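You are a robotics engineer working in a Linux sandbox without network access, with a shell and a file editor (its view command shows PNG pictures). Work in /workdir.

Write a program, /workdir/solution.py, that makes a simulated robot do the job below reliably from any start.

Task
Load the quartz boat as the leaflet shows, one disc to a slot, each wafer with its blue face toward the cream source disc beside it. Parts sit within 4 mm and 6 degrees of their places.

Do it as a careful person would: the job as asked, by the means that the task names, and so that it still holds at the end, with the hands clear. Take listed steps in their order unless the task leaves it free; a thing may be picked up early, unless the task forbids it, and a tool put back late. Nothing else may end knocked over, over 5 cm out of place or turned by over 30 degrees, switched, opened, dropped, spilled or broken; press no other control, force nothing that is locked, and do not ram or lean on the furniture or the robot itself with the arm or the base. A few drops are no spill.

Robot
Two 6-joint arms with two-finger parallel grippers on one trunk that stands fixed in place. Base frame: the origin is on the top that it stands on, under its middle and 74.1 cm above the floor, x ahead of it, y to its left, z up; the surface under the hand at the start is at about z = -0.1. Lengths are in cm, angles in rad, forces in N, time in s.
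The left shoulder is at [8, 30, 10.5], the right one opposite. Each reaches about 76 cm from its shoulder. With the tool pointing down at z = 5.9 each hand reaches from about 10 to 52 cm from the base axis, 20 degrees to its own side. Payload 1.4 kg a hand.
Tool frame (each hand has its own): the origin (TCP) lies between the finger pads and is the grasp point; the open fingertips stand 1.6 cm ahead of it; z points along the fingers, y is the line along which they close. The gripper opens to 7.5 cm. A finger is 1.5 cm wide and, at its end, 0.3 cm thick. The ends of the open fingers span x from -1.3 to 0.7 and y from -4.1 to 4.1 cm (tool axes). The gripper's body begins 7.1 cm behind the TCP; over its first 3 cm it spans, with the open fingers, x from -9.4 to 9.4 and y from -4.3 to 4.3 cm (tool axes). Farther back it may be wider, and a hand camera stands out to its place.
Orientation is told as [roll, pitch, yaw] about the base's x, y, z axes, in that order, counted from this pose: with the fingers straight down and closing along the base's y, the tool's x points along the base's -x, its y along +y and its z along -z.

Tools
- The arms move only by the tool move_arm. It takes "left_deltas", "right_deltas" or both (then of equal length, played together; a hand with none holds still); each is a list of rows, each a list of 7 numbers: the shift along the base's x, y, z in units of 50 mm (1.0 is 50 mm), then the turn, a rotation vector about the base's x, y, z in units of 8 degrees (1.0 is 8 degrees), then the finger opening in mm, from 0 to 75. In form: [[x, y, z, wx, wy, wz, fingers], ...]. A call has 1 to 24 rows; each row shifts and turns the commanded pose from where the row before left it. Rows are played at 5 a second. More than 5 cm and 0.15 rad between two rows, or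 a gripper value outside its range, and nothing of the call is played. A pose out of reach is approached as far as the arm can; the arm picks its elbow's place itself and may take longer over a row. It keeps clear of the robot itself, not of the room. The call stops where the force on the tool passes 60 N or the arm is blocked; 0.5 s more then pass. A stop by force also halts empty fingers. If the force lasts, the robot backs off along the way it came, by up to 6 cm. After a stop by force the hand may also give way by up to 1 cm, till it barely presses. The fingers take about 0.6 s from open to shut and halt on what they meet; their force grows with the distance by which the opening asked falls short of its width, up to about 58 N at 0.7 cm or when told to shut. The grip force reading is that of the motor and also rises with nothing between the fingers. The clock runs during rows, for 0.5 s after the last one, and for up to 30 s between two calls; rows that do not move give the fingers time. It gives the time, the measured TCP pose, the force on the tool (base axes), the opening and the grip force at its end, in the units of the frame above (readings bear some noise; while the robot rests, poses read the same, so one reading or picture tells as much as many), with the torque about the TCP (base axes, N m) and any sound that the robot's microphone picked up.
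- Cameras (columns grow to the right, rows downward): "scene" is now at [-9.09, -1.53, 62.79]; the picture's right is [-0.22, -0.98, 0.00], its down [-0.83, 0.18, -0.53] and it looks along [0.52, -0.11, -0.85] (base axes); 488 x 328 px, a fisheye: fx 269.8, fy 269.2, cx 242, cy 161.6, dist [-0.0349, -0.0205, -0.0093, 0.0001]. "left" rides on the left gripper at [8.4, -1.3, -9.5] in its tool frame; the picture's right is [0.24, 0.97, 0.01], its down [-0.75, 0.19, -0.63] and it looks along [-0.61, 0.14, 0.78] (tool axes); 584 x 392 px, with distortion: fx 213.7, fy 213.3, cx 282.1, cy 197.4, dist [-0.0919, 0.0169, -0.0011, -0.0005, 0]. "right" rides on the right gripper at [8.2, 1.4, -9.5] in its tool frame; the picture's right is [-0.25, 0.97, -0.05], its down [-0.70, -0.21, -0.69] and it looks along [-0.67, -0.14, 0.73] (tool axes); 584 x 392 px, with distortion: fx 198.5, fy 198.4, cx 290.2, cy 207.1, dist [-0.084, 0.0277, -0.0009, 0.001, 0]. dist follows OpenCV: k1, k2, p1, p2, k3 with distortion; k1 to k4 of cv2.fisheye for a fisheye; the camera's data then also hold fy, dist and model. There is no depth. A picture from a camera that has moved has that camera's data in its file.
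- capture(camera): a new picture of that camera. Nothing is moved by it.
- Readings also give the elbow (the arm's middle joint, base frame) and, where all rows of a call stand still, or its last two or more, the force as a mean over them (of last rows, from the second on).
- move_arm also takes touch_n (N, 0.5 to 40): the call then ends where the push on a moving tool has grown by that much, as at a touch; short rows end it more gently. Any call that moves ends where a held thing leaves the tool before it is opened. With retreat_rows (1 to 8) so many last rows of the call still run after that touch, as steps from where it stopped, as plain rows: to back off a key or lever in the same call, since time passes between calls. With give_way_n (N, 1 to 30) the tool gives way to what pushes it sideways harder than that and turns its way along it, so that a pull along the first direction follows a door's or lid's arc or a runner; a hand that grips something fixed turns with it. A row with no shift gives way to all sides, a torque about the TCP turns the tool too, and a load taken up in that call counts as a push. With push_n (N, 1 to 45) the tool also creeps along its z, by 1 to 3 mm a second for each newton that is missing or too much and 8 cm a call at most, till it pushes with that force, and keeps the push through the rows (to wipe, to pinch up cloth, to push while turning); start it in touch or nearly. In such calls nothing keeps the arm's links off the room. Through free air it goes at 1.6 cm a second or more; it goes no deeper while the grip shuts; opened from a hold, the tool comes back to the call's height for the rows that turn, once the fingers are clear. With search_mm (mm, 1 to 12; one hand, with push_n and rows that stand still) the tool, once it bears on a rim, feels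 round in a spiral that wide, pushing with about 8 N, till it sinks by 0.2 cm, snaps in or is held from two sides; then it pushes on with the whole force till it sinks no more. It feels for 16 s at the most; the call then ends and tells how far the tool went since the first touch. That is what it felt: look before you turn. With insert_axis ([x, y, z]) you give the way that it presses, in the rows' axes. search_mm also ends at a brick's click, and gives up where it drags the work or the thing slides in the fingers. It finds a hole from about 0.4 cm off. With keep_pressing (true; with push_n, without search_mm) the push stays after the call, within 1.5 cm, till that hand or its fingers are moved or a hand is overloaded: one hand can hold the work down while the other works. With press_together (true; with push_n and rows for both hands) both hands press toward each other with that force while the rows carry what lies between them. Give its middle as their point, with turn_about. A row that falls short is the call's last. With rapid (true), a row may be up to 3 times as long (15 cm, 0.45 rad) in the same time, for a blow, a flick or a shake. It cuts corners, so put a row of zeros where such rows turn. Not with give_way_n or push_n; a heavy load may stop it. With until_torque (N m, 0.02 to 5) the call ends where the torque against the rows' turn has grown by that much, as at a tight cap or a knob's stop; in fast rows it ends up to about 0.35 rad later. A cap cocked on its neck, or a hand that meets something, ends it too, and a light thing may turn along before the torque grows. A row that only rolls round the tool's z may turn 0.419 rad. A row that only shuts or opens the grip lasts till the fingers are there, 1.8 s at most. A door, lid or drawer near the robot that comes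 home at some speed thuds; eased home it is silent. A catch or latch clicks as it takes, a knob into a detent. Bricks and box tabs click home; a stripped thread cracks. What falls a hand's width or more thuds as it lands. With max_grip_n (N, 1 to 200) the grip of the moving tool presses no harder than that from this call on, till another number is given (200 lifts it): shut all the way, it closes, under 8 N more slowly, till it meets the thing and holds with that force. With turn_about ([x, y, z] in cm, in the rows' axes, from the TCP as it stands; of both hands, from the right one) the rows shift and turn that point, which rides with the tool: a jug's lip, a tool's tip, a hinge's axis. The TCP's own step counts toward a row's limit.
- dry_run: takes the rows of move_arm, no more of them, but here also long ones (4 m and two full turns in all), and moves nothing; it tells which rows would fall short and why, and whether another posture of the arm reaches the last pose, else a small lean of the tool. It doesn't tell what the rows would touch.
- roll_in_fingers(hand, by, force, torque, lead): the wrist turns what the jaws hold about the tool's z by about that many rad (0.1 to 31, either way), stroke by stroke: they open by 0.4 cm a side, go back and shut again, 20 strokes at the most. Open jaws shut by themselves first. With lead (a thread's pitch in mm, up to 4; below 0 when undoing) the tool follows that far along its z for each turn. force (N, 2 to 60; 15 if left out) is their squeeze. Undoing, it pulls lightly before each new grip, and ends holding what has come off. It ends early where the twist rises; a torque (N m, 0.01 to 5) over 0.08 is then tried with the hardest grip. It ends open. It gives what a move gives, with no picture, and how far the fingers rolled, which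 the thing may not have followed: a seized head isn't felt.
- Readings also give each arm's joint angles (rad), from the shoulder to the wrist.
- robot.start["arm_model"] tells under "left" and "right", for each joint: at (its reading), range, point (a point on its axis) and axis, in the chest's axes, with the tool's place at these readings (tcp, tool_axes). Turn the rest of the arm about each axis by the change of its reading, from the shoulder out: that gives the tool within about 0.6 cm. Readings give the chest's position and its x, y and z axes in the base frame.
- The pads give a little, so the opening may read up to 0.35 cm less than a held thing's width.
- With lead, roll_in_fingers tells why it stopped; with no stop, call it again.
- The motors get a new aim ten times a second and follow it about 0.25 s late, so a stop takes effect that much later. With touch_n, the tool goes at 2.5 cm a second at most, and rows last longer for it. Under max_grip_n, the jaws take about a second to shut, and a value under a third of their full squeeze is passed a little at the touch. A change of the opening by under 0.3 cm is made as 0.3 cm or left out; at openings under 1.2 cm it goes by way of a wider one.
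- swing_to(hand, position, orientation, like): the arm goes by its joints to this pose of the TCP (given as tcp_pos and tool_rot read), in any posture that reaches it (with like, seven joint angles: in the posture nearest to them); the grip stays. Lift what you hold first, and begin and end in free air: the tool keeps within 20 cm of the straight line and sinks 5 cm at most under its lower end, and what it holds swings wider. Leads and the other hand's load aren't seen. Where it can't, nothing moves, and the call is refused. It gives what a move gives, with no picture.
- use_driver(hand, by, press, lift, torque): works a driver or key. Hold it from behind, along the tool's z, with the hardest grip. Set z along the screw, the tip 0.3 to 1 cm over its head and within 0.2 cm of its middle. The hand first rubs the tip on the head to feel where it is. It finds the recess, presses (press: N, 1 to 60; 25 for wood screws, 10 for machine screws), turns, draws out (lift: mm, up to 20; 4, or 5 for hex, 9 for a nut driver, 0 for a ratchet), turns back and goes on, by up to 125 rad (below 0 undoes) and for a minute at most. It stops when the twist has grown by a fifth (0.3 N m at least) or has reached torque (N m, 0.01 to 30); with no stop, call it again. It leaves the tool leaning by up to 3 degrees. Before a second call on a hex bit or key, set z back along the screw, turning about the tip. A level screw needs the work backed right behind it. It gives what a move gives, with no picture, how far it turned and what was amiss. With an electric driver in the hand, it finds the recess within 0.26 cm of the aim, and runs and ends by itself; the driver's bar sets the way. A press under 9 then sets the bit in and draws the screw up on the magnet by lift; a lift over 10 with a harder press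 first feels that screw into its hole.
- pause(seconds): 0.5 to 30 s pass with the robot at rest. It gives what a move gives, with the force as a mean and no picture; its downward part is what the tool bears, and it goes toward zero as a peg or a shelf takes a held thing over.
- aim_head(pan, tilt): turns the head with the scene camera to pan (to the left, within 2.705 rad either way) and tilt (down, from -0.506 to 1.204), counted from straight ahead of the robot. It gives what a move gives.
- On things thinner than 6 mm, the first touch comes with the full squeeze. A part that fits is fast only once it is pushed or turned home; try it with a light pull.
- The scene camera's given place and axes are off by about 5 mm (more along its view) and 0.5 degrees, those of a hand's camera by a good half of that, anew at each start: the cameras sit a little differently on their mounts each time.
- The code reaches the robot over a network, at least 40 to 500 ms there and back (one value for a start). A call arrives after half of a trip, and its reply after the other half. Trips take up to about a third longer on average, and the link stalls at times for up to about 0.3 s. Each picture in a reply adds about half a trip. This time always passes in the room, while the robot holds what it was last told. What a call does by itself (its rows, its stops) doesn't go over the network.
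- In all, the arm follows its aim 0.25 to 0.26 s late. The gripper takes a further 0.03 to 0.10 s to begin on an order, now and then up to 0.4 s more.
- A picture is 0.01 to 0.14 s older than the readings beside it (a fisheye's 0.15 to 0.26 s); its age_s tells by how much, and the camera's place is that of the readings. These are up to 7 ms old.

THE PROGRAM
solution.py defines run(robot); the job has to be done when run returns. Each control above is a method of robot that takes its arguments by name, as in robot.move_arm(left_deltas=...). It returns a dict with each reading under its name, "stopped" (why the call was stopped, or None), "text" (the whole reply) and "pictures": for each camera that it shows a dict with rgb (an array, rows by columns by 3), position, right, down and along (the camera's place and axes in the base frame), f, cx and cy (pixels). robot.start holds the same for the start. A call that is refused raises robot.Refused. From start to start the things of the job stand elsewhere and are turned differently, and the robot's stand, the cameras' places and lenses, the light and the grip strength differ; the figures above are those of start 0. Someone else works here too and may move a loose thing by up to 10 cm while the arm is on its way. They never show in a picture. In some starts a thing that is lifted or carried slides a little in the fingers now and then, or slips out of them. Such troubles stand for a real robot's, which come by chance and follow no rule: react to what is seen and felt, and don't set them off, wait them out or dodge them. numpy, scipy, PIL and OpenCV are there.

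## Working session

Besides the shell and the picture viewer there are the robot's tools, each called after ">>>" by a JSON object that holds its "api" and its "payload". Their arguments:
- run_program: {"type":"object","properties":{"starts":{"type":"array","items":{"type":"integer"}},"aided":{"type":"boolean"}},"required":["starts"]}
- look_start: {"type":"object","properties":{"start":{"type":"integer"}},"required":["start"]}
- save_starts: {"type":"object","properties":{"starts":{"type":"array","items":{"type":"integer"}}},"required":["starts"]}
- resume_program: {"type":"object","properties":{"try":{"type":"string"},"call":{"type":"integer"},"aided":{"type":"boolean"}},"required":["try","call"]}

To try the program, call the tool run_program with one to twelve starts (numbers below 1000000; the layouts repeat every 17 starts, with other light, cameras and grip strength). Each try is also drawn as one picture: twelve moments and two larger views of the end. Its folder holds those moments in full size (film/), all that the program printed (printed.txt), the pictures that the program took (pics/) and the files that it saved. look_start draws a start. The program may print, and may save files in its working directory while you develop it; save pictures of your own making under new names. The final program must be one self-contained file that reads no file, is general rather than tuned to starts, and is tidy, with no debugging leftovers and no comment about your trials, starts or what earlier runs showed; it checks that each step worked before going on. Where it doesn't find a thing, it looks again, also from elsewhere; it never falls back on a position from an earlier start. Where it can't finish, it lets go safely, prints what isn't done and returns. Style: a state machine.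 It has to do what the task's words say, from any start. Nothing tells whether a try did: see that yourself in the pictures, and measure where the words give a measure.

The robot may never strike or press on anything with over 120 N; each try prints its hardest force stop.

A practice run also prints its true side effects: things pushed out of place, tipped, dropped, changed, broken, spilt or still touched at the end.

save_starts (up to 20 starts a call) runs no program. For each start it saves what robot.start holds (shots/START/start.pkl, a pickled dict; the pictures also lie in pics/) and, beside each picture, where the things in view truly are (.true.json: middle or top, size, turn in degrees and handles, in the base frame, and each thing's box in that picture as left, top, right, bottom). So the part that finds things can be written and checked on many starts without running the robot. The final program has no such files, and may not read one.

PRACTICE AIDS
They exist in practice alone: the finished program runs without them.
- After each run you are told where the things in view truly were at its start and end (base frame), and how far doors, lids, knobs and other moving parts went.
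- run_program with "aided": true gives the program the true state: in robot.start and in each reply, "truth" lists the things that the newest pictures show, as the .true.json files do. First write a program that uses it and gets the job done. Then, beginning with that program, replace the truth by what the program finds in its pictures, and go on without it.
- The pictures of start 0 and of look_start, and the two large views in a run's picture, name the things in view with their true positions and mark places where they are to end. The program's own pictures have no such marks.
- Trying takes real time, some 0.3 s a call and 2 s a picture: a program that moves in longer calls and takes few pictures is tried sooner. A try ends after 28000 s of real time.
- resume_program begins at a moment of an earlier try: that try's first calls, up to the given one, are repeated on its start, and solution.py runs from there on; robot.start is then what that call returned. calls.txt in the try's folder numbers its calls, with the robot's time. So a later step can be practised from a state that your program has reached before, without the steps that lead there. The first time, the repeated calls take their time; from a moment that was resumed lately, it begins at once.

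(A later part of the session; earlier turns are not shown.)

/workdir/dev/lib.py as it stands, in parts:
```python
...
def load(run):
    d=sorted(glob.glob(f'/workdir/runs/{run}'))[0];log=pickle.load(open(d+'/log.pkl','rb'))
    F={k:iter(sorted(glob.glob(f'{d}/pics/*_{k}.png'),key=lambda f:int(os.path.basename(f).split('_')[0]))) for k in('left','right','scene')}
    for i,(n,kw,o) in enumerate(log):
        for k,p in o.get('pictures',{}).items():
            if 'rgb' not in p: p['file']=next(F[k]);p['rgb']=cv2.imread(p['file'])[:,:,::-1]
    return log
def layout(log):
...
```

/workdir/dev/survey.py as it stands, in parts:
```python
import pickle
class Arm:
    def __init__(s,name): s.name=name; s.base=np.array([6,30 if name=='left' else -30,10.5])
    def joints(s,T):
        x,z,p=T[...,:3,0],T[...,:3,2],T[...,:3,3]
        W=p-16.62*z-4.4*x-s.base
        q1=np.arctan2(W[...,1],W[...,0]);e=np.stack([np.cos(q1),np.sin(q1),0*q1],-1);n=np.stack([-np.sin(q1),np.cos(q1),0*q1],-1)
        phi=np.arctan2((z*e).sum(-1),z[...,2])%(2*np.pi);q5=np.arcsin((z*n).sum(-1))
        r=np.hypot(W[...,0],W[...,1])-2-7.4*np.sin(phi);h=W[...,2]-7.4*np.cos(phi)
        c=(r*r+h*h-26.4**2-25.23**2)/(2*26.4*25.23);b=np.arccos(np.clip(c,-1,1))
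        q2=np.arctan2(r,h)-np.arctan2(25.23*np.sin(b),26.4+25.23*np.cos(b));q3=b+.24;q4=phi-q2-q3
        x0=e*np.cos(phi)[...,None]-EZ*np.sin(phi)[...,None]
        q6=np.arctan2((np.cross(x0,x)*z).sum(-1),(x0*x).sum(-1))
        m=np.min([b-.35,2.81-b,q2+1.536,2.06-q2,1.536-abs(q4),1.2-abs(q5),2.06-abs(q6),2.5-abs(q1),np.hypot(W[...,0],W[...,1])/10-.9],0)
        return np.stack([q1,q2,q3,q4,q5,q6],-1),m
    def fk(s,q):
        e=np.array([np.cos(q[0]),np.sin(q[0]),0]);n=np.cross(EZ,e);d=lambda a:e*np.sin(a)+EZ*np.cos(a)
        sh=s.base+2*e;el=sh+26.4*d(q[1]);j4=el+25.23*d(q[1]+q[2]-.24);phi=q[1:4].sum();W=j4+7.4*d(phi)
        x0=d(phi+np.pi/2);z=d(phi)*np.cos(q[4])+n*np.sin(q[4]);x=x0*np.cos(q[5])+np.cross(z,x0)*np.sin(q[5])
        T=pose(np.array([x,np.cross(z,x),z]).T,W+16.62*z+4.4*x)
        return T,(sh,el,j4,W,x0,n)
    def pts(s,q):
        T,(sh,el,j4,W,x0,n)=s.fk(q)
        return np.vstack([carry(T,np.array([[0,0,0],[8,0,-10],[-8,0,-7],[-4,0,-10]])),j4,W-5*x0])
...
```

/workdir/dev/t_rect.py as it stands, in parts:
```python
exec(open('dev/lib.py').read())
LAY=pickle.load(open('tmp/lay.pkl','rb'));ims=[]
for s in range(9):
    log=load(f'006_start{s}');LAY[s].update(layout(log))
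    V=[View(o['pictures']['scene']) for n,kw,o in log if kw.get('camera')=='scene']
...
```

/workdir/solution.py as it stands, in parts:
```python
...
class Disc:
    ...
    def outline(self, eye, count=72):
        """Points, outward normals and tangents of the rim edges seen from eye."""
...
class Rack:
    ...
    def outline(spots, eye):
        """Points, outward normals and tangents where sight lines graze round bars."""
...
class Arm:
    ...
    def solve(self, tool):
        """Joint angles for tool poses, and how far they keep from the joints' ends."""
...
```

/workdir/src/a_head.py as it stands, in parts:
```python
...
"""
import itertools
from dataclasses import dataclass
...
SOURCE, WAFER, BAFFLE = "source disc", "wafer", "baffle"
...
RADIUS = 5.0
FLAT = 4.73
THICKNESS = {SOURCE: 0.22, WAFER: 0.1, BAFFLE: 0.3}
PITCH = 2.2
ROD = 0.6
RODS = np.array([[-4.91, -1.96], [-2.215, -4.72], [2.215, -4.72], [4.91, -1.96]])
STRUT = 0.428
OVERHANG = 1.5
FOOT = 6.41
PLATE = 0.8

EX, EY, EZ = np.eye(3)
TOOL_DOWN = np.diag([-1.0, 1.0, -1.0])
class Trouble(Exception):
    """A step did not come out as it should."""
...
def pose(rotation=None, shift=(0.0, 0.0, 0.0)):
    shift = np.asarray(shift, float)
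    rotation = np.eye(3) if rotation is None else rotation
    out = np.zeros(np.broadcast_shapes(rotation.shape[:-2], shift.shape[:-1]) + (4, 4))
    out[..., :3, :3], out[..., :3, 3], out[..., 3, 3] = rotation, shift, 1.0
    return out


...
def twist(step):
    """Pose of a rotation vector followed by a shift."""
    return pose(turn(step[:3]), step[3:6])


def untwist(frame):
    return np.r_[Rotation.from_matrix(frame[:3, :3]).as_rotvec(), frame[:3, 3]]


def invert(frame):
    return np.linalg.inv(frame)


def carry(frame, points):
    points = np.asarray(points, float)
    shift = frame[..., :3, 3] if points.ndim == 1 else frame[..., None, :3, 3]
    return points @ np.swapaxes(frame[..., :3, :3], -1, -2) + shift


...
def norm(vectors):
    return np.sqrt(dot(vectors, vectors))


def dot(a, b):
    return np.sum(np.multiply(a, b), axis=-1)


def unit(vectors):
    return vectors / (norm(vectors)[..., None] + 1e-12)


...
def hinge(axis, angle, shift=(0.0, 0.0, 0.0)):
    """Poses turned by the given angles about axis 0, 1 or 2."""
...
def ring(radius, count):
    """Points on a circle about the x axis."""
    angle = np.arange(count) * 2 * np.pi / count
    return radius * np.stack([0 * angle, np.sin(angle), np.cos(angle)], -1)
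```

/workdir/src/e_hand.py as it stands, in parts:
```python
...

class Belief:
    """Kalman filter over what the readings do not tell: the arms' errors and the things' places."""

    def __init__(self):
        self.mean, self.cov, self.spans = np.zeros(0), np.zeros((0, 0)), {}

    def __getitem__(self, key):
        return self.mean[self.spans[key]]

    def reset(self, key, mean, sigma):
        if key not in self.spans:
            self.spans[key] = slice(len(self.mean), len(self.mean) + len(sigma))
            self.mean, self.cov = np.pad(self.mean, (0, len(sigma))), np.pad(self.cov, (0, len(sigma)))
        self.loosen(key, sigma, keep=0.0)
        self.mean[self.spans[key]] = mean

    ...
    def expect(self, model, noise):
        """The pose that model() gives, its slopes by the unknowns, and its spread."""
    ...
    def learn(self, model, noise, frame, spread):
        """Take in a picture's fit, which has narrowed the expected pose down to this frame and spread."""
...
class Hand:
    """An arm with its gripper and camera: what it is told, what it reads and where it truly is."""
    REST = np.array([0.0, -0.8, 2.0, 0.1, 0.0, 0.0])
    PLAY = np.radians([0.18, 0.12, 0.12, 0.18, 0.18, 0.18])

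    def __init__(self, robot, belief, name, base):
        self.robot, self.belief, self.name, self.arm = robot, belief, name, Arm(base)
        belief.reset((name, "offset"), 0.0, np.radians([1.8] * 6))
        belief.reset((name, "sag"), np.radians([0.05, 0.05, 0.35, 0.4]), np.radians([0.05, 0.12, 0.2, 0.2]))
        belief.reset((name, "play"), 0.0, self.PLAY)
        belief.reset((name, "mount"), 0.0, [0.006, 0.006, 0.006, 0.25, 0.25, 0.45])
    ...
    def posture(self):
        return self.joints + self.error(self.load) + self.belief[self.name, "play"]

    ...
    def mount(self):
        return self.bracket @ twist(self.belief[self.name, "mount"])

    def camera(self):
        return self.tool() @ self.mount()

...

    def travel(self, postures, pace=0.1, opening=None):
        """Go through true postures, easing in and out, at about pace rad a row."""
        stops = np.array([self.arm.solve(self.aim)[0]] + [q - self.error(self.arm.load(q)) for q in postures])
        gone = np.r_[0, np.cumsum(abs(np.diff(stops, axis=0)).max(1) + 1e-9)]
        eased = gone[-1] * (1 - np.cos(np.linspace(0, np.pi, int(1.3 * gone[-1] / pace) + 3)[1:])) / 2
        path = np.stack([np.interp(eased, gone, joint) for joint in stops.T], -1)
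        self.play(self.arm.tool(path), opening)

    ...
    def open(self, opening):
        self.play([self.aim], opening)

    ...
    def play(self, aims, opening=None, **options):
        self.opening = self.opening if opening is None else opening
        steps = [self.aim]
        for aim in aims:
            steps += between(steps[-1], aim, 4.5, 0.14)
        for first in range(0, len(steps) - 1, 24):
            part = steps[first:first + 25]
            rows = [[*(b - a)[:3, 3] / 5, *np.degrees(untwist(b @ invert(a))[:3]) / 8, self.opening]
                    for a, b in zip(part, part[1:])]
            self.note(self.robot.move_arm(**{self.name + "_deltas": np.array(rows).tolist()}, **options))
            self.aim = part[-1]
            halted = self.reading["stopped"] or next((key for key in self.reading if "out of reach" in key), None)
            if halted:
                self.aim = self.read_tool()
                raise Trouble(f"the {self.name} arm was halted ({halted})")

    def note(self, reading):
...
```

View /workdir/tmp/a.png

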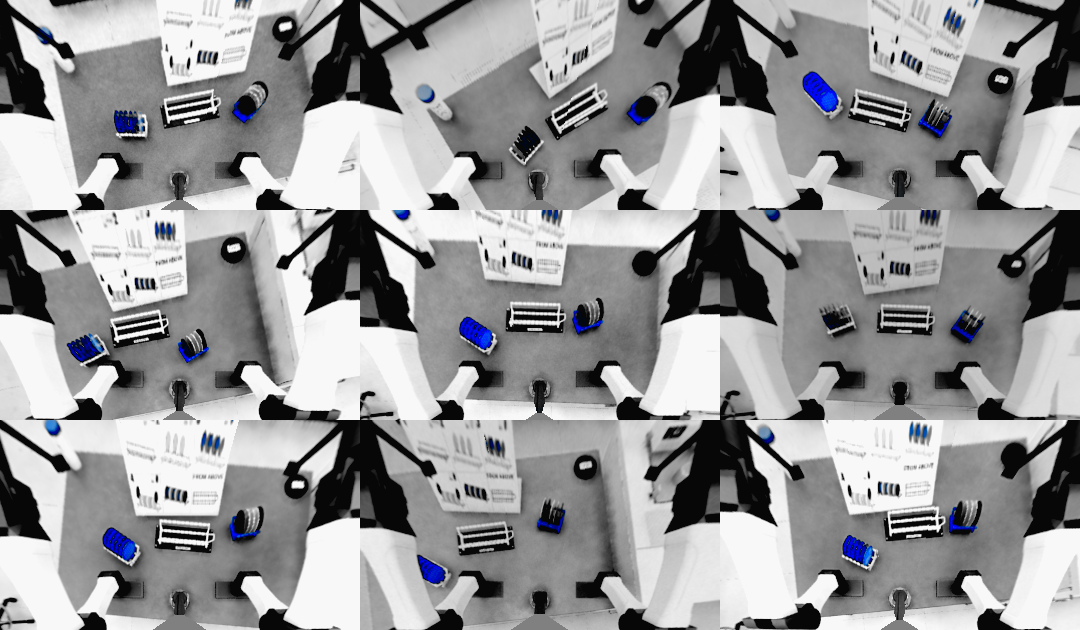

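```bash
cd /workdir && export OMP_NUM_THREADS=1 OPENBLAS_NUM_THREADS=1 && python - <<'E'
s=open('src/b_things.py').read()
arm=s[s.index('class Arm:'):]
h=open('src/e_hand.py').read()
h=h.replace('class Belief:',arm.rstrip()+'\n\n\nclass Belief:').replace('[0.0, -0.8, 2.0, 0.1, 0.0, 0.0]','[0.0, -1.0, 1.8, 0.3, 0.0, 0.0]')
open('src/e_hand.py','w').write(h)
E
cat > src/b_things.py <<'E'
# ---------------------------------------------------------------- the things

# A mark is a spot on an outline: a step down in the thing's tone, a step of any colour,
# a thin bright line, or the notch of a groove.
EDGE, CHANGE, LINE, NOTCH = range(4)
MARK = np.dtype([("point", float, 3), ("normal", float, 3), ("along", float, 3), ("kind", int), ("slot", int)])
BRIGHT, BLUISH = np.full(3, 1 / 3), np.array([-0.8, 0.0, 0.8])


def make_marks(points, normals, along, kind, slot=-1):
    marks = np.zeros(len(points), MARK)
    for name, values in zip(MARK.names, (points, normals, along, kind, slot)):
        marks[name] = values
    return marks


def plane_depth(eye, points, planes):
    """How far from eye the sight lines through points meet discs that are centred on the x axis."""
    sight = unit(points - eye)[:, None]
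    depth = (planes - eye[0]) / (sight[..., 0] + 1e-9)
    met = (depth > 0) & (norm(eye[1:] + depth[..., None] * sight[..., 1:]) < RADIUS)
    return np.where(met, depth, np.inf).min(1, initial=np.inf)


@dataclass(eq=False)
class Disc:
    """A disc; facing, spin and lean tell how it stands in its slot."""
    kind: str
    facing: int = 1
    spin: float = 0.0
    lean: float = 0.0
    tone = BRIGHT

    def stance(self):
        return hinge(0, self.spin) @ hinge(2, 0.0 if self.facing > 0 else np.pi)

    def radius(self, angle):
        """Distance from the centre to the rim, at an angle from the disc's z."""
        flat = FLAT if self.kind == WAFER else RADIUS
        return np.minimum(RADIUS, flat / np.maximum(np.cos(angle), 0.1))

    def marks(self, eye, count=90):
        radial = ring(1.0, count)
        radius = self.radius(np.arccos(radial[:, 2]))[:, None]
        points, normals = radial * radius, np.where(radius < RADIUS, EZ, radial)
        face = EX * np.sign(eye[0]) * THICKNESS[self.kind] / 2
        marks = make_marks(points + face, normals, np.cross(normals, EX), CHANGE)
        near = dot(normals, eye - points) > 0
        rim = marks[near]
        if self.kind == WAFER:
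            rim["point"], rim["kind"], marks = points[near], LINE, marks[~near]
        else:
            rim["point"] -= 2 * face
        return np.concatenate([marks, rim])


class Rack:
    """Four grooved rods between two end frames, and the discs that stand in them."""

    def __init__(self, name, kinds, tone=BRIGHT, stand=0.0):
        self.name, self.tone, self.stand = name, tone, stand
        self.discs = [kind and Disc(kind) for kind in kinds]
        self.slot_x = (np.arange(len(kinds)) - (len(kinds) - 1) / 2) * PITCH
        self.end = end = self.slot_x[-1] + OVERHANG
        rods = [(-end, *rod, end, *rod, ROD) for rod in RODS]
        struts = [(x, *a, x, *b, STRUT) for x in (-end, end) for a, b in zip(RODS, RODS[1:])]
        feet = [(x, -4.3, 0.55 - FOOT, x, 4.3, 0.55 - FOOT, 0.7) for x in (0.3 - end, end - 0.3)]
        self.bars = np.array(rods + struts + feet)
        self.spots = np.array(
            [(x, *rod, *EX, ROD, EDGE) for x in self.slot_x[1:] - PITCH / 2 for rod in RODS]
            + [(x, *rod, *EX, ROD - 0.09, NOTCH) for x in self.slot_x for rod in RODS]
            + [(*(bar[:3] + t * (bar[3:6] - bar[:3])), *unit(bar[3:6] - bar[:3]), STRUT, EDGE)
               for bar in np.array(struts) for t in (0.3, 0.43, 0.57, 0.7)])

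    def filled(self):
        return [slot for slot, disc in enumerate(self.discs) if disc]

    def seat(self, slot, disc):
        """Pose of a disc that stands in a slot, leaning about its foot."""
        foot = EZ * RODS[1, 1]
        return hinge(1, disc.lean, EX * self.slot_x[slot] + foot) @ pose(shift=-foot) @ disc.stance()

    def marks(self, eye):
        return np.concatenate([self.bar_marks(eye)] + [self.rim_marks(eye, slot, self.discs[slot], 36)
                                                       for slot in self.filled()])

    def bar_marks(self, eye):
        """Marks where sight lines graze the bars, with nothing of the rack behind them."""
        spots, side = np.vstack([self.spots] * 2), np.repeat([1.0, -1.0], len(self.spots))[:, None]
        centre, along, radius = spots[:, :3], spots[:, 3:6], spots[:, 6:7]
        sight = eye - centre
        sight -= along * dot(sight, along)[:, None]
        graze = np.minimum(radius / norm(sight)[:, None], 0.99)
        normals = unit(sight) * graze + np.cross(along, unit(sight)) * side * np.sqrt(1 - graze ** 2)
        points = centre + normals * radius
        free = np.isinf(self.bar_depth(eye, points + 0.15 * normals))
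        free &= np.isinf(self.bar_depth(eye, points + 0.3 * normals))
        behind = self.disc_depth(eye, points, slack=0.4)
        free &= np.where(spots[:, 7] == NOTCH, np.isinf(behind), behind > norm(points - eye))
        free &= (spots[:, 7] != NOTCH) | ~np.isin(centre[:, 0], self.slot_x[self.filled()])
        return make_marks(points, normals, along, spots[:, 7])[free]

    def rim_marks(self, eye, slot, disc, count=90):
        """Marks on the part of a standing disc's rim that is in sight."""
        seat = self.seat(slot, disc)
        own = disc.marks(carry(invert(seat), eye), count)
        marks = make_marks(carry(seat, own["point"]), own["normal"] @ seat[:3, :3].T,
                           own["along"] @ seat[:3, :3].T, own["kind"], slot)
        return marks[self.in_sight(eye, marks["point"], slot)]

    def in_sight(self, eye, points, slot):
        """Which points on the disc in a slot are hidden neither by bars nor by other discs."""
        return np.minimum(self.bar_depth(eye, points), self.disc_depth(eye, points, slot)) > norm(points - eye)

    def bar_depth(self, eye, points):
        """How far from eye the sight line through each point meets a bar."""
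        sight = unit(points - eye)[:, None]
        start, span = self.bars[:, :3] - eye, self.bars[:, 3:6] - self.bars[:, :3]
        start_off, span_off = (v - sight * dot(sight, v)[..., None] for v in (start, span))
        share = np.clip(-dot(start_off, span_off) / (dot(span_off, span_off) + 1e-9), 0, 1)[..., None]
        met = norm(start_off + share * span_off) < self.bars[:, 6]
        return np.where(met, dot(start + share * span, sight) - self.bars[:, 6], np.inf).min(1)

    def disc_depth(self, eye, points, skip=None, slack=0.25):
        """How far from eye the sight line through each point meets a standing disc."""
        return plane_depth(eye, points, np.array([self.slot_x[slot] + side * slack for slot in self.filled()
                                                  if slot != skip for side in (-1, 0, 1)]))

    def strokes(self, eye):
        """Corners, tint and line width of a rough drawing, from back to front."""
        tint = BLUE if self.tone is BLUISH else WHITE
        if self.stand:
            yield [(x * (self.end + 2.2), y * 6.6, -FOOT) for x, y in ((1, 1), (1, -1), (-1, -1), (-1, 1))], BLACK, 0
        for bar in self.bars:
            yield bar[:6].reshape(2, 3), tint, 1.6 * bar[6]
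        for slot in sorted(self.filled(), key=lambda slot: -abs(self.slot_x[slot] - eye[0])):
            yield ring(RADIUS, 16) + EX * self.slot_x[slot], DIM if self.discs[slot].kind == SOURCE else BLACK, 0
        yield self.bars[3 if eye[1] > 0 else 0, :6].reshape(2, 3), tint, 2 * ROD


class Leaflet:
    """The board behind the boat: x runs along its foot, and it leans back toward y."""
    name, stand, end, height, slope = "leaflet", -FOOT, 21.5, 28.0, 0.36

    def strokes(self, eye):
        yield [(x * self.end, z * self.slope, z) for x, z in ((1, 0), (1, 12), (-1, 12), (-1, 0))], WHITE, 0


class Fingers:
    """The two fingers at an opening, in the tool's frame."""
    tone = -BRIGHT
    # Corners of one finger's cross sections from the tip back, y counted from its pad.
    SECTIONS = np.array([[(-0.65, 0.01, 1.42), (0.57, 0.01, 1.42), (0.57, 0.28, 1.42), (-0.65, 0.23, 1.42)],
                         [(-2.87, 0.08, -1.21), (0.54, 0.08, -1.21), (0.54, 0.75, -1.21), (-2.87, 0.4, -1.21)],
                         [(-6.38, 0.33, -5.02), (0.56, 0.33, -5.02), (0.56, 2.33, -5.02), (-6.38, 2.1, -5.02)]])

    def __init__(self, width):
        self.sections = np.array([(self.SECTIONS + EY * width / 2) * (1, side, 1) for side in (1, -1)])

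    def pieces(self):
        return [finger[i:i + 2].reshape(-1, 3) for finger in self.sections for i in (0, 1)]

    def marks(self, eye):
        front, back = self.sections[:, :-1], self.sections[:, 1:]
        middle = (front + back) / 2
        outward = middle - middle.mean(2, keepdims=True)
        normals = unit(np.cross(back - front, middle - eye))
        normals *= np.sign(dot(normals, outward))[..., None]
        outermost = (dot(normals[:, :, :, None], middle[:, :, None] - middle[:, :, :, None]) < 1e-6).all(-1)
        return np.concatenate([make_marks((front + t * (back - front))[outermost], normals[outermost],
                                          unit(back - front)[outermost], EDGE) for t in np.linspace(0.1, 0.8, 8)])


E
cat > src/c_view.py <<'E'
# ---------------------------------------------------------------- pictures

class View:
    """A picture with its camera's model."""

    def __init__(self, picture):
        self.picture = picture
        self.frame = pose(np.array([picture["right"], picture["down"], picture["along"]]).T, picture["position"])
        self.colour = cv2.GaussianBlur(np.asarray(picture["rgb"], np.float32), (0, 0), 0.55)
        self.size = np.array(self.colour.shape[1::-1])
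        self.hidden = np.zeros(self.colour.shape[:2], np.float32)

    def project(self, points):
        """Pixels of points in the camera's frame; those beyond the lens's field land far outside."""
        lens, k = self.picture, np.r_[self.picture.get("dist", ()), np.zeros(5)].tolist()
        depth = np.maximum(points[..., 2], 1e-2)
        x, y = points[..., 0] / depth, points[..., 1] / depth
        square = x * x + y * y + 1e-12
        if lens.get("model") == "fisheye":
            angle = np.arctan(np.sqrt(square))
            gain = angle * np.polyval([*k[3::-1], 1], angle ** 2) / np.sqrt(square)
            u, v = x * gain, y * gain
        else:
            square = np.minimum(square, 3.0)
            gain = 1 + square * (k[0] + square * (k[1] + square * k[4]))
            gain += np.clip(2 * (k[2] * y + k[3] * x), -0.1, 0.1)
            u, v = x * gain + k[3] * square, y * gain + k[2] * square
        pixels = np.stack([u * lens["f"] + lens["cx"], v * lens.get("fy", lens["f"]) + lens["cy"]], -1)
        return np.clip(pixels, -5000, 5000)

    @staticmethod
    def sample(image, pixels, mode=cv2.INTER_LINEAR):
        grid = pixels.reshape(len(pixels), int(np.prod(pixels.shape[1:-1])), 2).astype(np.float32)
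        values = cv2.remap(image, grid, None, mode, borderMode=cv2.BORDER_REPLICATE) if grid.size else np.zeros(0)
        return values.reshape(pixels.shape[:-1] + image.shape[2:])

    def shows(self, pixels):
        inside = ((pixels > 3) & (pixels < self.size - 4)).all(-1)
        return inside & (self.sample(self.hidden, pixels) < 0.5)

    def without(self, bodies, border):
        """This view less the parts that the hulls of these sets of points cover."""
        rest = copy.copy(self)
        rest.hidden = self.hidden.copy()
        for points in bodies:
            if points[:, 2].min() > 0:
                hull = cv2.convexHull(np.round(self.project(points)).astype(np.int32))
                cv2.fillConvexPoly(rest.hidden, hull, 1.0)
                cv2.polylines(rest.hidden, [hull], True, 1.0, 2 * border + 1)
        return rest


class TableMap:
    """The scene pictures laid onto the table, as how white, black and blue each spot is against it."""
    CELL = 0.5
    CORNER = np.array([-15.0, -90.0])
    SHAPE = (210, 360)

    def __init__(self, views, table, scale):
        self.table, self.scale = table, scale
        self.eye = np.mean([view.frame[:3, 3] for view in views], 0)
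        self.height = table + 3.5
        self.cells = np.moveaxis(np.indices(self.SHAPE), 0, -1) * self.CELL + self.CORNER
        points = np.dstack([self.cells, np.full(self.SHAPE, self.height)])
        colour, merit = np.zeros(self.SHAPE + (3,), np.float32), np.zeros(self.SHAPE)
        for view in views:
            local = carry(invert(view.frame), points)
            pixels = view.project(local)
            central = unit(local)[..., 2] * view.shows(pixels)
            better = central > np.maximum(merit, 0.6)
            colour[better], merit[better] = view.sample(view.colour, pixels)[better], central[better]
        middle = (merit > 0) & (abs(self.cells - (25, 0)) < (20, 35)).all(-1)
        if not middle.any():
            raise Trouble("the table is not in view")
        ratio = np.log((colour + 12) / (np.median(colour[middle], 0) + 12))
        shares = np.dstack([ratio.mean(2) / 0.35 - 0.25, -ratio.mean(2) / 0.5 - 0.25,
                            ratio[..., 2] - ratio[..., 0] - 0.2])
        self.image = (np.clip(shares, 0, 1) * (merit > 0)[..., None]).astype(np.float32)

    def sketch(self, thing, place, yaw):
        """How the thing would look at a place, and the patch that it would cover."""
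        half = int((thing.end + 9) / self.CELL)
        frame = hinge(2, yaw, (*place, self.table + self.scale * (FOOT + thing.stand)))
        image = np.zeros((2 * half + 1, 2 * half + 1, 4), np.float32)
        for points, tint, width in thing.strokes(carry(invert(frame), self.eye)):
            sight = carry(frame, np.array(points) * self.scale) - self.eye
            flat = (self.eye + sight * (self.height - self.eye[2]) / sight[:, 2:])[:, :2]
            corners = np.round(((flat - place) / self.CELL + half)[:, ::-1] * 16).astype(np.int32)
            if width:
                cv2.polylines(image, [corners], False, (*tint, 1.0), max(1, int(width / self.CELL)), shift=4)
            else:
                cv2.fillConvexPoly(image, corners, (*tint, 1.0), shift=4)
        return cv2.GaussianBlur(image[..., :3], (0, 0), 0.7), image[..., 3].copy()

    def match(self, thing, place, yaw, reach):
        """Likeness, x, y and yaw of the thing's best match within reach of a place."""
        sketch, patch = self.sketch(thing, place, yaw)
        patch, steps = cv2.dilate(patch, np.ones((9, 9))), int(reach / self.CELL)
        offsets = np.arange(-steps - len(patch) // 2, steps + len(patch) // 2 + 1)
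        cells = np.stack(np.meshgrid(offsets, offsets), -1) + ((place - self.CORNER) / self.CELL)[::-1]
        parts = [2 * cv2.matchTemplate(seen, drawn, cv2.TM_CCORR)
                 / (cv2.matchTemplate(seen ** 2, patch, cv2.TM_CCORR) + (drawn ** 2).sum())
                 for seen, drawn in zip(cv2.split(View.sample(self.image, cells)), cv2.split(sketch)) if drawn.any()]
        likeness = np.prod(np.maximum(parts, 0), 0) ** (1 / len(parts))
        best = np.unravel_index(likeness.argmax(), likeness.shape)
        return float(likeness[best]), *(place + (np.array(best) - steps) * self.CELL), yaw

    def find(self, thing, places, yaws):
        """Likeness, x, y and yaw of the thing's best match around these places."""
        found = sorted(self.match(thing, np.array(place), yaw, 14) for place in places for yaw in yaws)
        return max(self.match(thing, np.array([x, y]), yaw + change, 2.5)
                   for _, x, y, yaw in found[-8:] for change in np.radians(np.arange(-6, 7, 2)))

    def erase(self, thing, place, yaw):
        """Take a thing that is accounted for off the map."""
        patch = cv2.dilate(self.sketch(thing, place, yaw)[1], np.ones((3, 3)))
        self.image *= 1 - View.sample(patch, ((self.cells - place) / self.CELL + len(patch) // 2)[..., ::-1])[..., None]


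E
cat > src/d_fit.py <<'E'
class Fit:
    """A shape's outline fitted to a picture, from a guess of its pose in the camera and that guess's spread."""
    CONTRAST = 7.0

    def __init__(self, view, shape, guess, spread):
        self.view, self.shape, self.guess, self.prior = view, shape, guess, np.linalg.inv(spread)
        self.frame, self.spread = guess, spread
        self.leans = np.zeros(len(getattr(shape, "discs", ())))
        self.count, self.support = 0, 0.0

    def visible(self, frame):
        marks = self.shape.marks(invert(frame)[:3, 3])
        return marks[self.view.shows(self.view.project(carry(frame, marks["point"])))]

    def search(self, dice):
        """Promising poses within the spread, found by breeding the best of many."""
        marks = self.visible(self.guess)
        marks = marks[marks["kind"] != NOTCH]
        if len(marks) < 10:
            return []
        marks = marks[dice.permutation(len(marks))[:160]]
        pixels, across, _ = bearings(self.view, self.guess, marks)
        root, signed = np.linalg.cholesky(self.spread), marks["kind"] == EDGE

        def place(draws):
            steps = draws @ root.T
            frames = self.guess @ pose(Rotation.from_rotvec(steps[:, :3]).as_matrix(), steps[:, 3:])
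            return frames, self.view.project(carry(frames, marks["point"]).astype(np.float32))

        def merit(draws, slopes):
            fall = self.view.sample(slopes, place(draws)[1])
            toned, plain = dot(fall[..., :2], across), abs(dot(fall[..., 2:], across))
            return np.where(signed, toned, 0.6 * plain).mean(1) - 0.002 * dot(draws, draws)

        stray = np.sqrt(np.mean(dot(place(dice.normal(size=(40, 6)))[1] - pixels, across) ** 2))
        crowd = int(np.clip(40 * stray ** 2, 200, 6000))
        draws = np.vstack([np.zeros(6), 1.3 * dice.normal(size=(3 * crowd, 6))])
        for blur in (2.0, 2.0, 1.6, 1.3, 1.0, 1.0):
            slopes = slope_maps(self.view, self.shape.tone, min(blur, max(stray / 2, 0.8)))
            merits = np.concatenate([merit(part, slopes) for part in np.array_split(draws, len(draws) // 1000 + 1)])
            best = draws[np.argsort(-merits)[:crowd // 20]]
            draws = np.repeat(best, 20, 0)
            draws = np.vstack([best, draws + dice.normal(size=draws.shape) * min(0.5, 1.3 * blur / stray)])
        frames, spots = place(best)
        chosen = []
        for i in range(len(best)):
            if len(chosen) < 3 and all(norm(spots[i] - spots[j]).mean() > 5 for j in chosen):
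                chosen.append(i)
        return frames[chosen]

    def refine(self, frame, reaches=(5.0, 4.0, 3.0, 2.0, 1.5)):
        """Draw the outline onto the nearest edges, with standing discs free to lean."""
        prior = np.diag(np.r_[np.zeros(6), np.full(len(self.leans), np.radians(1.0) ** -2), 0.3 ** -2])
        prior[:6, :6] = self.prior
        state = np.r_[untwist(invert(self.guess) @ frame), 0 * self.leans, 0.0]
        for reach in reaches:
            frame = self.guess @ twist(state[:6])
            marks = self.visible(frame)
            if len(marks) < 10:
                return self
            levers = (marks["slot"][:, None] == np.arange(len(self.leans))) * (marks["point"][:, 2:] - RODS[1, 1])
            marks["point"][:, 0] += levers @ state[6:-1]
            pixels, across, _ = bearings(self.view, frame, marks)
            gaps, strength = trace(self.view, frame, marks, self.shape.tone, reach)
            pull = np.stack([dot(self.view.project(carry(frame, marks["point"] + 1e-3 * axis)) - pixels, across)
                             for axis in np.eye(3)], -1) / 1e-3
            slopes = np.c_[np.cross(marks["point"], pull), pull, levers * pull[:, :1], marks["kind"] == EDGE]
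            trust = (strength > self.CONTRAST) * np.where(marks["slot"] < 0, 0.5, 0.9) ** -2
            misses = gaps
            for _ in range(6):
                weighted = slopes.T * trust / (1 + (misses / (0.3 * reach)) ** 2) ** 1.5
                information = weighted @ slopes + prior
                step = np.linalg.solve(information, weighted @ gaps - prior @ state)
                misses = gaps - slopes @ step
            state += step
        self.frame, self.leans = self.guess @ twist(state[:6]), state[6:-1]
        self.spread = np.linalg.inv(information)[:6, :6]
        self.marks, self.met = marks, (trust > 0) & (abs(misses) < 0.7)
        self.count, self.support = int(self.met.sum()), self.met[marks["kind"] != NOTCH].mean()
        return self


def locate(view, shape, guesses, spread):
    """The best fit of a shape near any of the guessed poses."""
    dice = np.random.default_rng(0)
    fits = [Fit(view, shape, guess, spread).refine(frame)
            for guess in guesses for frame in [guess, *Fit(view, shape, guess, spread).search(dice)]]
    return max(fits, key=lambda fit: fit.count * fit.support)


def slope_maps(view, tone, blur):
    """Directions in which the tone and the brightness fall, faded where they hardly do."""
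    maps = []
    for weights in (tone, BRIGHT):
        rise = np.dstack(np.gradient(cv2.GaussianBlur(view.colour @ np.float32(weights), (0, 0), blur))[::-1])
        maps.append(-rise / (norm(rise)[..., None] + 8 / blur))
    return np.pad((np.dstack(maps) * (1 - view.hidden[..., None]))[1:-1, 1:-1], ((1, 1), (1, 1), (0, 0)))


def bearings(view, frame, marks):
    """Pixels of marks, the picture's directions across them, and their direction along, per cm."""
    pixels, ahead, outside = (view.project(carry(frame, marks["point"] + 0.01 * way))
                              for way in (0, marks["along"], marks["normal"]))
    notch = (marks["kind"] == NOTCH)[:, None]
    along, outward = np.where(notch, outside, ahead) - pixels, np.where(notch, ahead, outside) - pixels
    across = unit(along)[:, ::-1] * (1, -1)
    return pixels, across * np.where(dot(across, outward) < 0, -1, 1)[:, None], along / 0.01


def trace(view, frame, marks, tone, reach):
    """How many pixels across each mark its edge lies in the picture, and how strong that edge is."""
    pixels, across, along = bearings(view, frame, marks)
    offsets = np.arange(-reach - 2, reach + 2.1, 0.5)
    width = np.where(marks["kind"] == EDGE, 0.25, 0.12)[:, None, None] * np.linspace(-1, 1, 5)[:, None]
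    grid = (pixels[:, None] + offsets[:, None] * across[:, None])[:, :, None] + (width * along[:, None])[:, None]
    colour = view.sample(view.colour, grid, cv2.INTER_CUBIC).mean(2)
    step, grey = colour[:, 2:-4] - colour[:, 4:-2], colour @ BRIGHT
    ridge = grey[:, 3:-3] - (grey[:, :-6] + grey[:, 6:]) / 2 - abs(grey[:, :-6] - grey[:, 6:]) / 8
    answer = np.choose(marks["kind"][:, None], [step @ tone, norm(step) / np.sqrt(3), ridge, 0 * ridge])
    before, middle, after = answer[:, :-2], answer[:, 1:-1], answer[:, 2:]
    peaks = np.where((middle >= before) & (middle > after), np.maximum(middle, 0), 0)
    best = np.arange(len(marks)), (np.sqrt(peaks) * np.exp(-0.5 * (offsets[4:-4] / reach) ** 2)).argmax(1)
    gaps = offsets[4:-4][best[1]] + np.clip(0.25 * (after - before)[best]
                                            / np.maximum((2 * middle - before - after)[best], 1e-6), -0.5, 0.5)
    strength, notch = peaks[best], marks["kind"] == NOTCH
    if notch.any():
        spots, strength[notch] = trace_notches(view, frame, marks[notch], tone)
        gaps[notch] = dot(spots - pixels[notch], across[notch])
    return gaps, strength


def trace_notches(view, frame, marks, tone):
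    """Pixels and depths of the dips that grooves make in a rod's outline."""
    offsets = np.linspace(-0.8, 0.8, 33)
    line = marks["point"][:, None] + offsets[:, None] * EX
    level = view.sample(view.colour, view.project(carry(frame, line)), cv2.INTER_CUBIC) @ tone
    first, last = level[:, :5].mean(1), level[:, -5:].mean(1)
    dip = np.linspace(first, last, len(offsets), axis=1) - level
    depth = dip.max(1)
    weight = np.maximum(dip - 0.4 * depth[:, None], 1e-9)
    square_on = abs(unit(invert(frame)[:3, 3] - marks["point"])[:, 0]) < 0.6
    sound = square_on & (depth > 20) & (abs(first - last) < 0.6 * depth)
    return view.project(carry(frame, marks["point"] + (weight @ offsets / weight.sum(1))[:, None] * EX)), depth * sound


E
python - <<'E'
s=open('/workdir/src/a_head.py').read()
s=s.replace('import itertools','import copy\nimport heapq\nimport itertools').replace('EX, EY, EZ =','''# Shares of white, black and blue in a rough drawing.
WHITE, BLACK, DIM, BLUE = (1.0, 0.0, 0.0), (0.0, 1.0, 0.0), (0.0, 0.5, 0.0), (0.0, 0.7, 1.0)

EX, EY, EZ =''')
open('/workdir/src/a_head.py','w').write(s)
E
cat > dev/t_scene.py <<'E'
exec(open('dev/lib.py').read())
LAY=pickle.load(open('tmp/lay.pkl','rb'))
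for s in range(9):
    t0=time.time();log=load(f'006_start{s}')
    V=[View(o['pictures']['scene']) for n,kw,o in log if kw.get('camera')=='scene']
    m=TableMap(V,-.5,.96);o='';P=list(itertools.product((17.,42.),np.arange(-50.,51,25)));Y=np.radians(np.arange(-180,0,10))
    for k,r in(('boat',Rack('boat',[None]*11,stand=PLATE)),('leaflet',Leaflet()),('b',Rack('b',[SOURCE]*5,BLUISH)),('w',Rack('w',[WAFER]*6))):
        a=(P,Y) if k!='leaflet' else ([carry(B,(d,18,0))[:2] for d in(-10,10)],by+np.radians(np.arange(-30,31,10)))
        sc,x,y,yaw=m.find(r,*a);m.erase(r,np.array([x,y]),yaw)
        if k=='boat': B=hinge(2,yaw,(x,y,0));by=yaw
        o+=f' {k} {sc:.2f}/{m.find(r,*a)[0]:.2f} {np.round(np.array([x,y,np.degrees(yaw)])-LAY[s].get(k,(0,0,0)),1)}'
    print(s,o,round(time.time()-t0,1))
E
python dev/t_scene.py
```

```text
0  boat 0.74/0.56 [-0.3  0.4  1. ] leaflet 0.90/0.83 [ 15.1  -1.  -10. ] b 0.73/0.52 [-0.1  0.2 -4. ] w 0.80/0.56 [-0.2  0.2  1. ] 4.5
1  boat 0.74/0.52 [1.3 0.9 2. ] leaflet 0.88/0.73 [ 72.1 -15.4 -90. ] b 0.70/0.29 [ 1.9 -0.3  0. ] w 0.82/0.51 [-0.1  0.8  0. ] 4.4
2  boat 0.74/0.52 [0.6 0.6 1. ] leaflet 0.87/0.69 [11.6 -5.   5. ] b 0.74/0.52 [ 0.2 -0.2 -6. ] w 0.75/0.57 [-0.1  0.3  0. ] 4.5
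3  boat 0.78/0.46 [-0.   0.2  1. ] leaflet 0.89/0.74 [ 59.7  17.5 -90. ] b 0.81/0.57 [ 0.2 -0.1 -2. ] w 0.76/0.54 [ 0.  -0.3  4. ] 4.6
4  boat 0.78/0.56 [-0.6  0.5 -2.4] leaflet 0.88/0.70 [ 69.1   6.4 -92. ] b 0.79/0.54 [-0.3 -0.4  2. ] w 0.78/0.55 [1.3 1.  2.3] 4.4
5  boat 0.77/0.51 [-0.4 -0.3  1. ] leaflet 0.72/0.48 [ 16.7   7.8 -26. ] b 0.69/0.20 [-0.9 -0.2  9. ] w 0.65/0.58 [  5.5  35.4 -99. ] 4.2
6  boat 0.78/0.59 [-0.   0.3 -1. ] leaflet 0.89/0.81 [13.6  3.2  0. ] b 0.76/0.58 [-0.5  0.1 -4. ] w 0.83/0.53 [-0.1 -0.3  2. ] 4.4
7  boat 0.79/0.51 [ 0.4 -0.2 -1. ] leaflet 0.81/0.61 [13.3  0.8 -8. ] b 0.74/0.58 [ 0.1  0.1 -5. ] w 0.58/0.57 [  27.5 -120.2  -67.3] 4.3
8  boat 0.71/0.54 [ 0.1 -0.1  0. ] leaflet 0.90/0.83 [14.3 -1.7 -7. ] b 0.77/0.56 [-0.3 -0.2  0. ] w 0.83/0.56 [0.2 0.2 3. ] 4.5
```

```bash
cd /workdir && export OMP_NUM_THREADS=1 OPENBLAS_NUM_THREADS=1 && python - <<'E'
s=open('src/b_things.py').read()
s=s.replace("""        yield [(x * self.end, z * self.slope, z) for x, z in ((1, 0), (1, 12), (-1, 12), (-1, 0))], WHITE, 0""","""        yield [(x * (self.end + 2), y, 0) for x, y in ((1, -4), (1, 5), (-1, 5), (-1, -4))], BARE, 0
        yield [(x * self.end, z * self.slope, z) for x, z in ((1, 0), (1, 4), (-1, 4), (-1, 0))], WHITE, 0""")
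open('src/b_things.py','w').write(s)
s=open('src/a_head.py').read()
s=s.replace("WHITE, BLACK, DIM, BLUE = (1.0, 0.0, 0.0), (0.0, 1.0, 0.0), (0.0, 0.5, 0.0), (0.0, 0.7, 1.0)","BARE, WHITE, BLACK, DIM, BLUE = (0, 0, 0), (1, 0, 0), (0, 1, 0), (0, 0.5, 0), (0, 0.7, 1)")
open('src/a_head.py','w').write(s)
s=open('src/e_hand.py').read()
s=s.replace('''    def travel(self''','''    def bodies(self):
        """Sets of points whose hulls cover the arm."""
        sphere = unit(np.array(list(itertools.product((-1, 0, 1), repeat=3))))
        balls = self.arm.balls(self.posture())[:, None] + self.arm.RADII[:, None, None] * sphere
        return [*balls, self.arm.base * (1, 1, 0.4) + 6 * sphere]

    def travel(self''')
open('src/e_hand.py','w').write(s)
s=open('dev/t_scene.py').read()
s=s.replace("    m=TableMap","""    H=hands(log)
    for h in H: h.note(log[-2][2])
    V=[v.without([carry(invert(v.frame),b) for h in H for b in h.bodies()],2) for v in V]
    m=TableMap""")
open('dev/t_scene.py','w').write(s)
open('dev/lib.py','a').write('''
class Fake:
    def __init__(s,log): s.start=log[0][2]
    def capture(s,camera): return s.start
def hands(log,b=None):
    b=b or Belief();return [Hand(Fake(log),b,n,(6,y,10.5)) for n,y in(('left',30),('right',-30))]
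def overlay(view,fits,sc=2,rot=True):
    im=cv2.resize((255*(view.picture['rgb'][:,:,::-1]/255.)**.75).astype(np.uint8),None,fx=sc,fy=sc,interpolation=cv2.INTER_CUBIC)
    for f in fits:
        if not hasattr(f,'marks'): continue
        for u,ok,k in zip(view.project(carry(f.frame,f.marks['point'])),f.met,f.marks['kind']):
            cv2.circle(im,tuple(np.round(((u+.5)*sc-.5)*8).astype(int)),8,((0,255,255) if k==NOTCH else (0,255,0)) if ok else ((255,0,255) if k==NOTCH else (0,0,255)),-1,cv2.LINE_AA,3)
    return im[::-1,::-1].copy() if rot else im
''')
E
python dev/t_scene.py
cat > dev/t_ekf.py <<'E'
exec(open('dev/lib.py').read())
NOISE=[.002]*3+[.02]*3
ims=[]
for run in sys.argv[1:]:
    log=load(run);L=layout(log);b=Belief();H={h.name:h for h in hands(log,b)};boat=Rack('boat',[None]*11,stand=PLATE)
    b.reset('size',[.96,-.5],[.03,.6]);b.reset('boat',[L['boat'][0]+.5,L['boat'][1]-.5,np.radians(L['boat'][2]+1)],[1,1,.035])
    def rack(r):
        s,z=b['size'];x,y,a=b[r.name];return hinge(2,a,(x,y,z+s*(FOOT+r.stand)))
    def nominal(T): return pose(T[:3,:3],T[:3,3]/b['size'][0])
    for n,kw,o in log[1:]:
        if n=='move_arm':
            for h in H.values():
                if h.name+'_deltas' in kw: h.note(o)
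        if n=='capture' and kw['camera']!='scene':
            h=H[kw['camera']];v=View(o['pictures'][h.name]);t0=time.time();F=Fingers(h.width() or -.24);o=''
            if h.width()>7:
                model=lambda:invert(h.mount());N=[.004]*3+[.04]*3
                g,_,S=b.expect(model,N);f=locate(v,F,[g],S);b.learn(model,N,f.frame,f.spread);o=f'fingers {f.count} {f.support:.2f} {b[h.name,"mount"]*np.repeat([57.3,1],3)}'
            v=v.without([carry(invert(h.mount()),p) for p in F.pieces()],4)
            model=lambda:nominal(invert(h.camera())@rack(boat))
            g,_,S=b.expect(model,NOISE);f=locate(v,boat,[g],S);d=untwist(invert(g)@f.frame)
            if f.support>.5: b.learn(model,NOISE,f.frame,f.spread)
            print(h.name[0],f.count,f'{f.support:.2f} chi {np.sqrt(d@np.linalg.solve(S,d)):.1f}',d*np.repeat([57.3,1],3),b['size']-[L['s'],L['z']],round(time.time()-t0,1),o)
E
python dev/t_ekf.py 005_start2
```

```text
0  boat 0.75/0.56 [-0.3  0.4  1. ] leaflet 0.86/0.69 [1.1 0.5 2. ] b 0.73/0.52 [-0.1  0.2 -4. ] w 0.80/0.33 [-0.2  0.2  1. ] 4.6
1  boat 0.74/0.52 [1.3 0.9 2. ] leaflet 0.82/0.71 [ 56.1 -21.4 -54. ] b 0.70/0.29 [ 1.4 -0.3  0. ] w 0.82/0.25 [-0.1  0.8  0. ] 4.7
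2  boat 0.75/0.52 [0.6 0.6 1. ] leaflet 0.88/0.71 [ 1.1 -0.5  1. ] b 0.74/0.52 [ 0.2 -0.2 -6. ] w 0.75/0.27 [-0.1  0.3  0. ] 4.6
3  boat 0.78/0.51 [-0.   0.2  1. ] leaflet 0.87/0.70 [ 47.2  15.5 -76. ] b 0.81/0.57 [ 0.2 -0.1 -2. ] w 0.78/0.42 [ 0.   0.2 -2. ] 4.7
4  boat 0.78/0.55 [-0.6  0.5 -2.4] leaflet 0.89/0.72 [ 57.8   8.4 -94. ] b 0.79/0.54 [-0.3 -0.4  2. ] w 0.78/0.41 [1.3 1.  2.3] 4.8
5  boat 0.77/0.39 [-0.4 -0.3  1. ] leaflet 0.72/0.68 [13.2 -0.2 -4. ] b 0.69/0.20 [-0.9 -0.2  9. ] w 0.57/0.32 [-0.5 -0.6  1. ] 5.1
6  boat 0.78/0.59 [-0.   0.3 -1. ] leaflet 0.85/0.73 [ 0.5 -0.2  0. ] b 0.76/0.58 [-0.5  0.1 -4. ] w 0.83/0.31 [-0.1 -0.3  2. ] 4.8
7  boat 0.79/0.49 [ 0.4 -0.2 -1. ] leaflet 0.85/0.76 [ 0.8 -0.2  2. ] b 0.74/0.57 [ 0.1  0.1 -5. ] w 0.57/0.28 [0.  1.3 6.7] 4.6
8  boat 0.71/0.54 [ 0.1 -0.1  0. ] leaflet 0.83/0.73 [ 0.8  0.3 -1. ] b 0.77/0.56 [-0.3 -0.2  0. ] w 0.83/0.48 [0.2 0.2 3. ] 4.8
l 154 1.00 chi 1.6 [-2.42  1.74 -2.24 -0.71 -1.06  0.19] [-0.02  0.25] 0.5 
l 142 1.00 chi 1.4 [ 0.36 -0.04  0.41 -0.52  0.35  0.45] [-0.02  0.38] 0.2 
l 155 0.97 chi 0.9 [-0.08  0.09 -0.2   0.17  0.13  0.01] [-0.01  0.37] 0.2 
l 124 0.91 chi 1.2 [-0.25  0.19  0.25 -0.23 -0.03 -0.13] [0.   0.05] 0.3 fingers 55 0.86 [ 0.09  0.16  0.15 -0.    0.01 -0.48]
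l 172 0.98 chi 0.7 [ 0.17 -0.1  -0.12  0.07  0.08  0.05] [0.   0.05] 0.2 
l 120 1.00 chi 1.7 [ 0.1   0.38  0.36 -0.23 -0.   -0.19] [-0.    0.09] 0.1 
l 182 0.95 chi 1.3 [-0.19  0.28  0.15 -0.17  0.02 -0.16] [0.   0.04] 0.2 
l 123 0.96 chi 1.4 [-0.05  0.21 -0.07 -0.09  0.02 -0.15] [0. 0.] 0.3 fingers 53 0.83 [ 0.12  0.27  0.2  -0.02  0.   -0.47]
l 121 1.00 chi 0.9 [-0.12 -0.14 -0.12  0.11 -0.06 -0.04] [ 0. -0.] 0.1 
l 150 0.98 chi 1.0 [ 0.01 -0.05  0.16 -0.1   0.01 -0.01] [ 0.   -0.01] 0.2 
l 188 0.99 chi 0.8 [-0.14  0.07  0.06  0.   -0.01 -0.06] [ 0.   -0.02] 0.2 
l 151 0.88 chi 1.4 [-0.18 -0.01 -0.31  0.09 -0.06 -0.1 ] [ 0.   -0.01] 0.3 fingers 56 0.88 [ 0.08  0.31  0.2  -0.03  0.   -0.46]
l 159 0.99 chi 0.8 [-0.02 -0.13  0.04  0.03  0.01  0.04] [ 0. -0.] 0.2 
l 139 0.97 chi 0.8 [-0.09  0.02  0.09 -0.04 -0.07 -0.02] [ 0.   -0.04] 0.1 
l 143 0.94 chi 0.5 [-0.06 -0.01  0.1  -0.03 -0.02 -0.04] [ 0.   -0.04] 0.2 
l 118 0.96 chi 0.8 [ 0.07 -0.09 -0.17  0.12  0.    0.06] [ 0.   -0.03] 0.3 fingers 49 0.77 [ 0.08  0.31  0.2  -0.02  0.01 -0.48]
l 156 0.97 chi 0.5 [-0.01 -0.05  0.12 -0.02  0.04  0.  ] [ 0.   -0.02] 0.1 
l 157 0.98 chi 0.7 [-0.06 -0.06  0.11 -0.05 -0.02 -0.02] [ 0.   -0.01] 0.2 
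l 148 0.99 chi 0.7 [ 0.03 -0.07 -0.07  0.02 -0.01  0.05] [ 0.   -0.01] 0.2 
l 147 0.98 chi 1.1 [-0.11 -0.14  0.14 -0.01 -0.03  0.02] [ 0.   -0.01] 0.3 fingers 62 0.97 [ 0.07  0.34  0.18 -0.03  0.   -0.48]
l 163 0.98 chi 0.5 [ 0.   -0.07 -0.11  0.06 -0.01  0.01] [ 0.   -0.01] 0.1 
l 147 0.99 chi 1.1 [-0.15  0.08  0.18 -0.14 -0.06 -0.07] [ 0.   -0.02] 0.1 
r 146 0.95 chi 1.2 [-1.89 -0.67 -0.88  0.72 -0.46 -0.88] [ 0.   -0.01] 0.5 
r 136 0.96 chi 1.2 [-0.6  -0.4  -0.27  0.35 -0.05 -0.33] [ 0.   -0.01] 0.2 
r 185 0.95 chi 1.6 [-0.49 -0.29  0.16 -0.14 -0.24 -0.17] [ 0.   -0.02] 0.2 
r 132 0.97 chi 1.4 [ 0.11 -0.13  0.35 -0.06 -0.19 -0.03] [ 0.   -0.01] 0.3 fingers 63 0.98 [-0.18  0.14 -0.07  0.12  0.06  0.13]
r 129 0.93 chi 1.0 [-0.07  0.16 -0.09  0.02  0.06  0.08] [ 0.   -0.02] 0.2 
r 133 0.98 chi 0.7 [ 0.02  0.04  0.13 -0.03 -0.04 -0.03] [ 0.   -0.03] 0.2 
r 165 1.00 chi 1.5 [ 0.09  0.08 -0.03  0.    0.22  0.  ] [ 0.   -0.04] 0.2 
r 141 0.97 chi 1.0 [-0.04 -0.09  0.06  0.07  0.06 -0.06] [ 0.   -0.04] 0.3 fingers 56 0.88 [-0.22  0.05 -0.07  0.14  0.06  0.15]
r 115 1.00 chi 1.0 [ 0.03 -0.05  0.25 -0.04 -0.1   0.04] [ 0.   -0.05] 0.2 
r 113 0.93 chi 1.1 [ 0.07 -0.12 -0.04 -0.03  0.06 -0.09] [ 0.   -0.05] 0.2 
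r 98 0.98 chi 0.8 [-0.14 -0.16 -0.04  0.01  0.01 -0.08] [ 0.   -0.07] 0.2 
r 126 0.96 chi 1.6 [-0.01 -0.07  0.36 -0.12 -0.19 -0.02] [ 0.   -0.05] 0.3 fingers 60 0.94 [-0.27  0.06 -0.05  0.14  0.06  0.13]
r 154 0.98 chi 1.0 [-0.03 -0.08  0.09  0.05  0.02 -0.1 ] [ 0.   -0.06] 0.2 
r 169 0.99 chi 1.1 [ 0.13 -0.16  0.03  0.06  0.09 -0.06] [ 0.   -0.06] 0.2 
r 89 0.98 chi 1.1 [-0.03  0.14  0.05 -0.04 -0.12  0.06] [ 0.   -0.06] 0.2 
r 105 0.95 chi 1.1 [ 0.13 -0.17 -0.08  0.07  0.13  0.  ] [ 0.   -0.05] 0.3 fingers 63 0.98 [-0.27  0.08 -0.05  0.14  0.05  0.13]
r 83 0.99 chi 1.0 [-0.03  0.05  0.16 -0.08 -0.17  0.03] [ 0.   -0.05] 0.2 
r 88 0.98 chi 1.0 [-0.03  0.02 -0.26  0.05  0.11 -0.01] [ 0.   -0.05] 0.2 
r 84 0.96 chi 1.1 [-0.06  0.14  0.18 -0.1  -0.16  0.06] [ 0.   -0.05] 0.2 
r 121 0.99 chi 0.8 [-0.1   0.01  0.1  -0.04 -0.05 -0.05] [ 0.   -0.04] 0.3 fingers 51 0.80 [-0.28  0.09 -0.07  0.13  0.05  0.13]
r 109 0.93 chi 0.8 [-0.05  0.1   0.13 -0.1  -0.08  0.04] [ 0.   -0.03] 0.2 
r 93 1.00 chi 0.8 [-0.12 -0.15  0.04  0.03 -0.01 -0.12] [ 0.   -0.03] 0.2 
```

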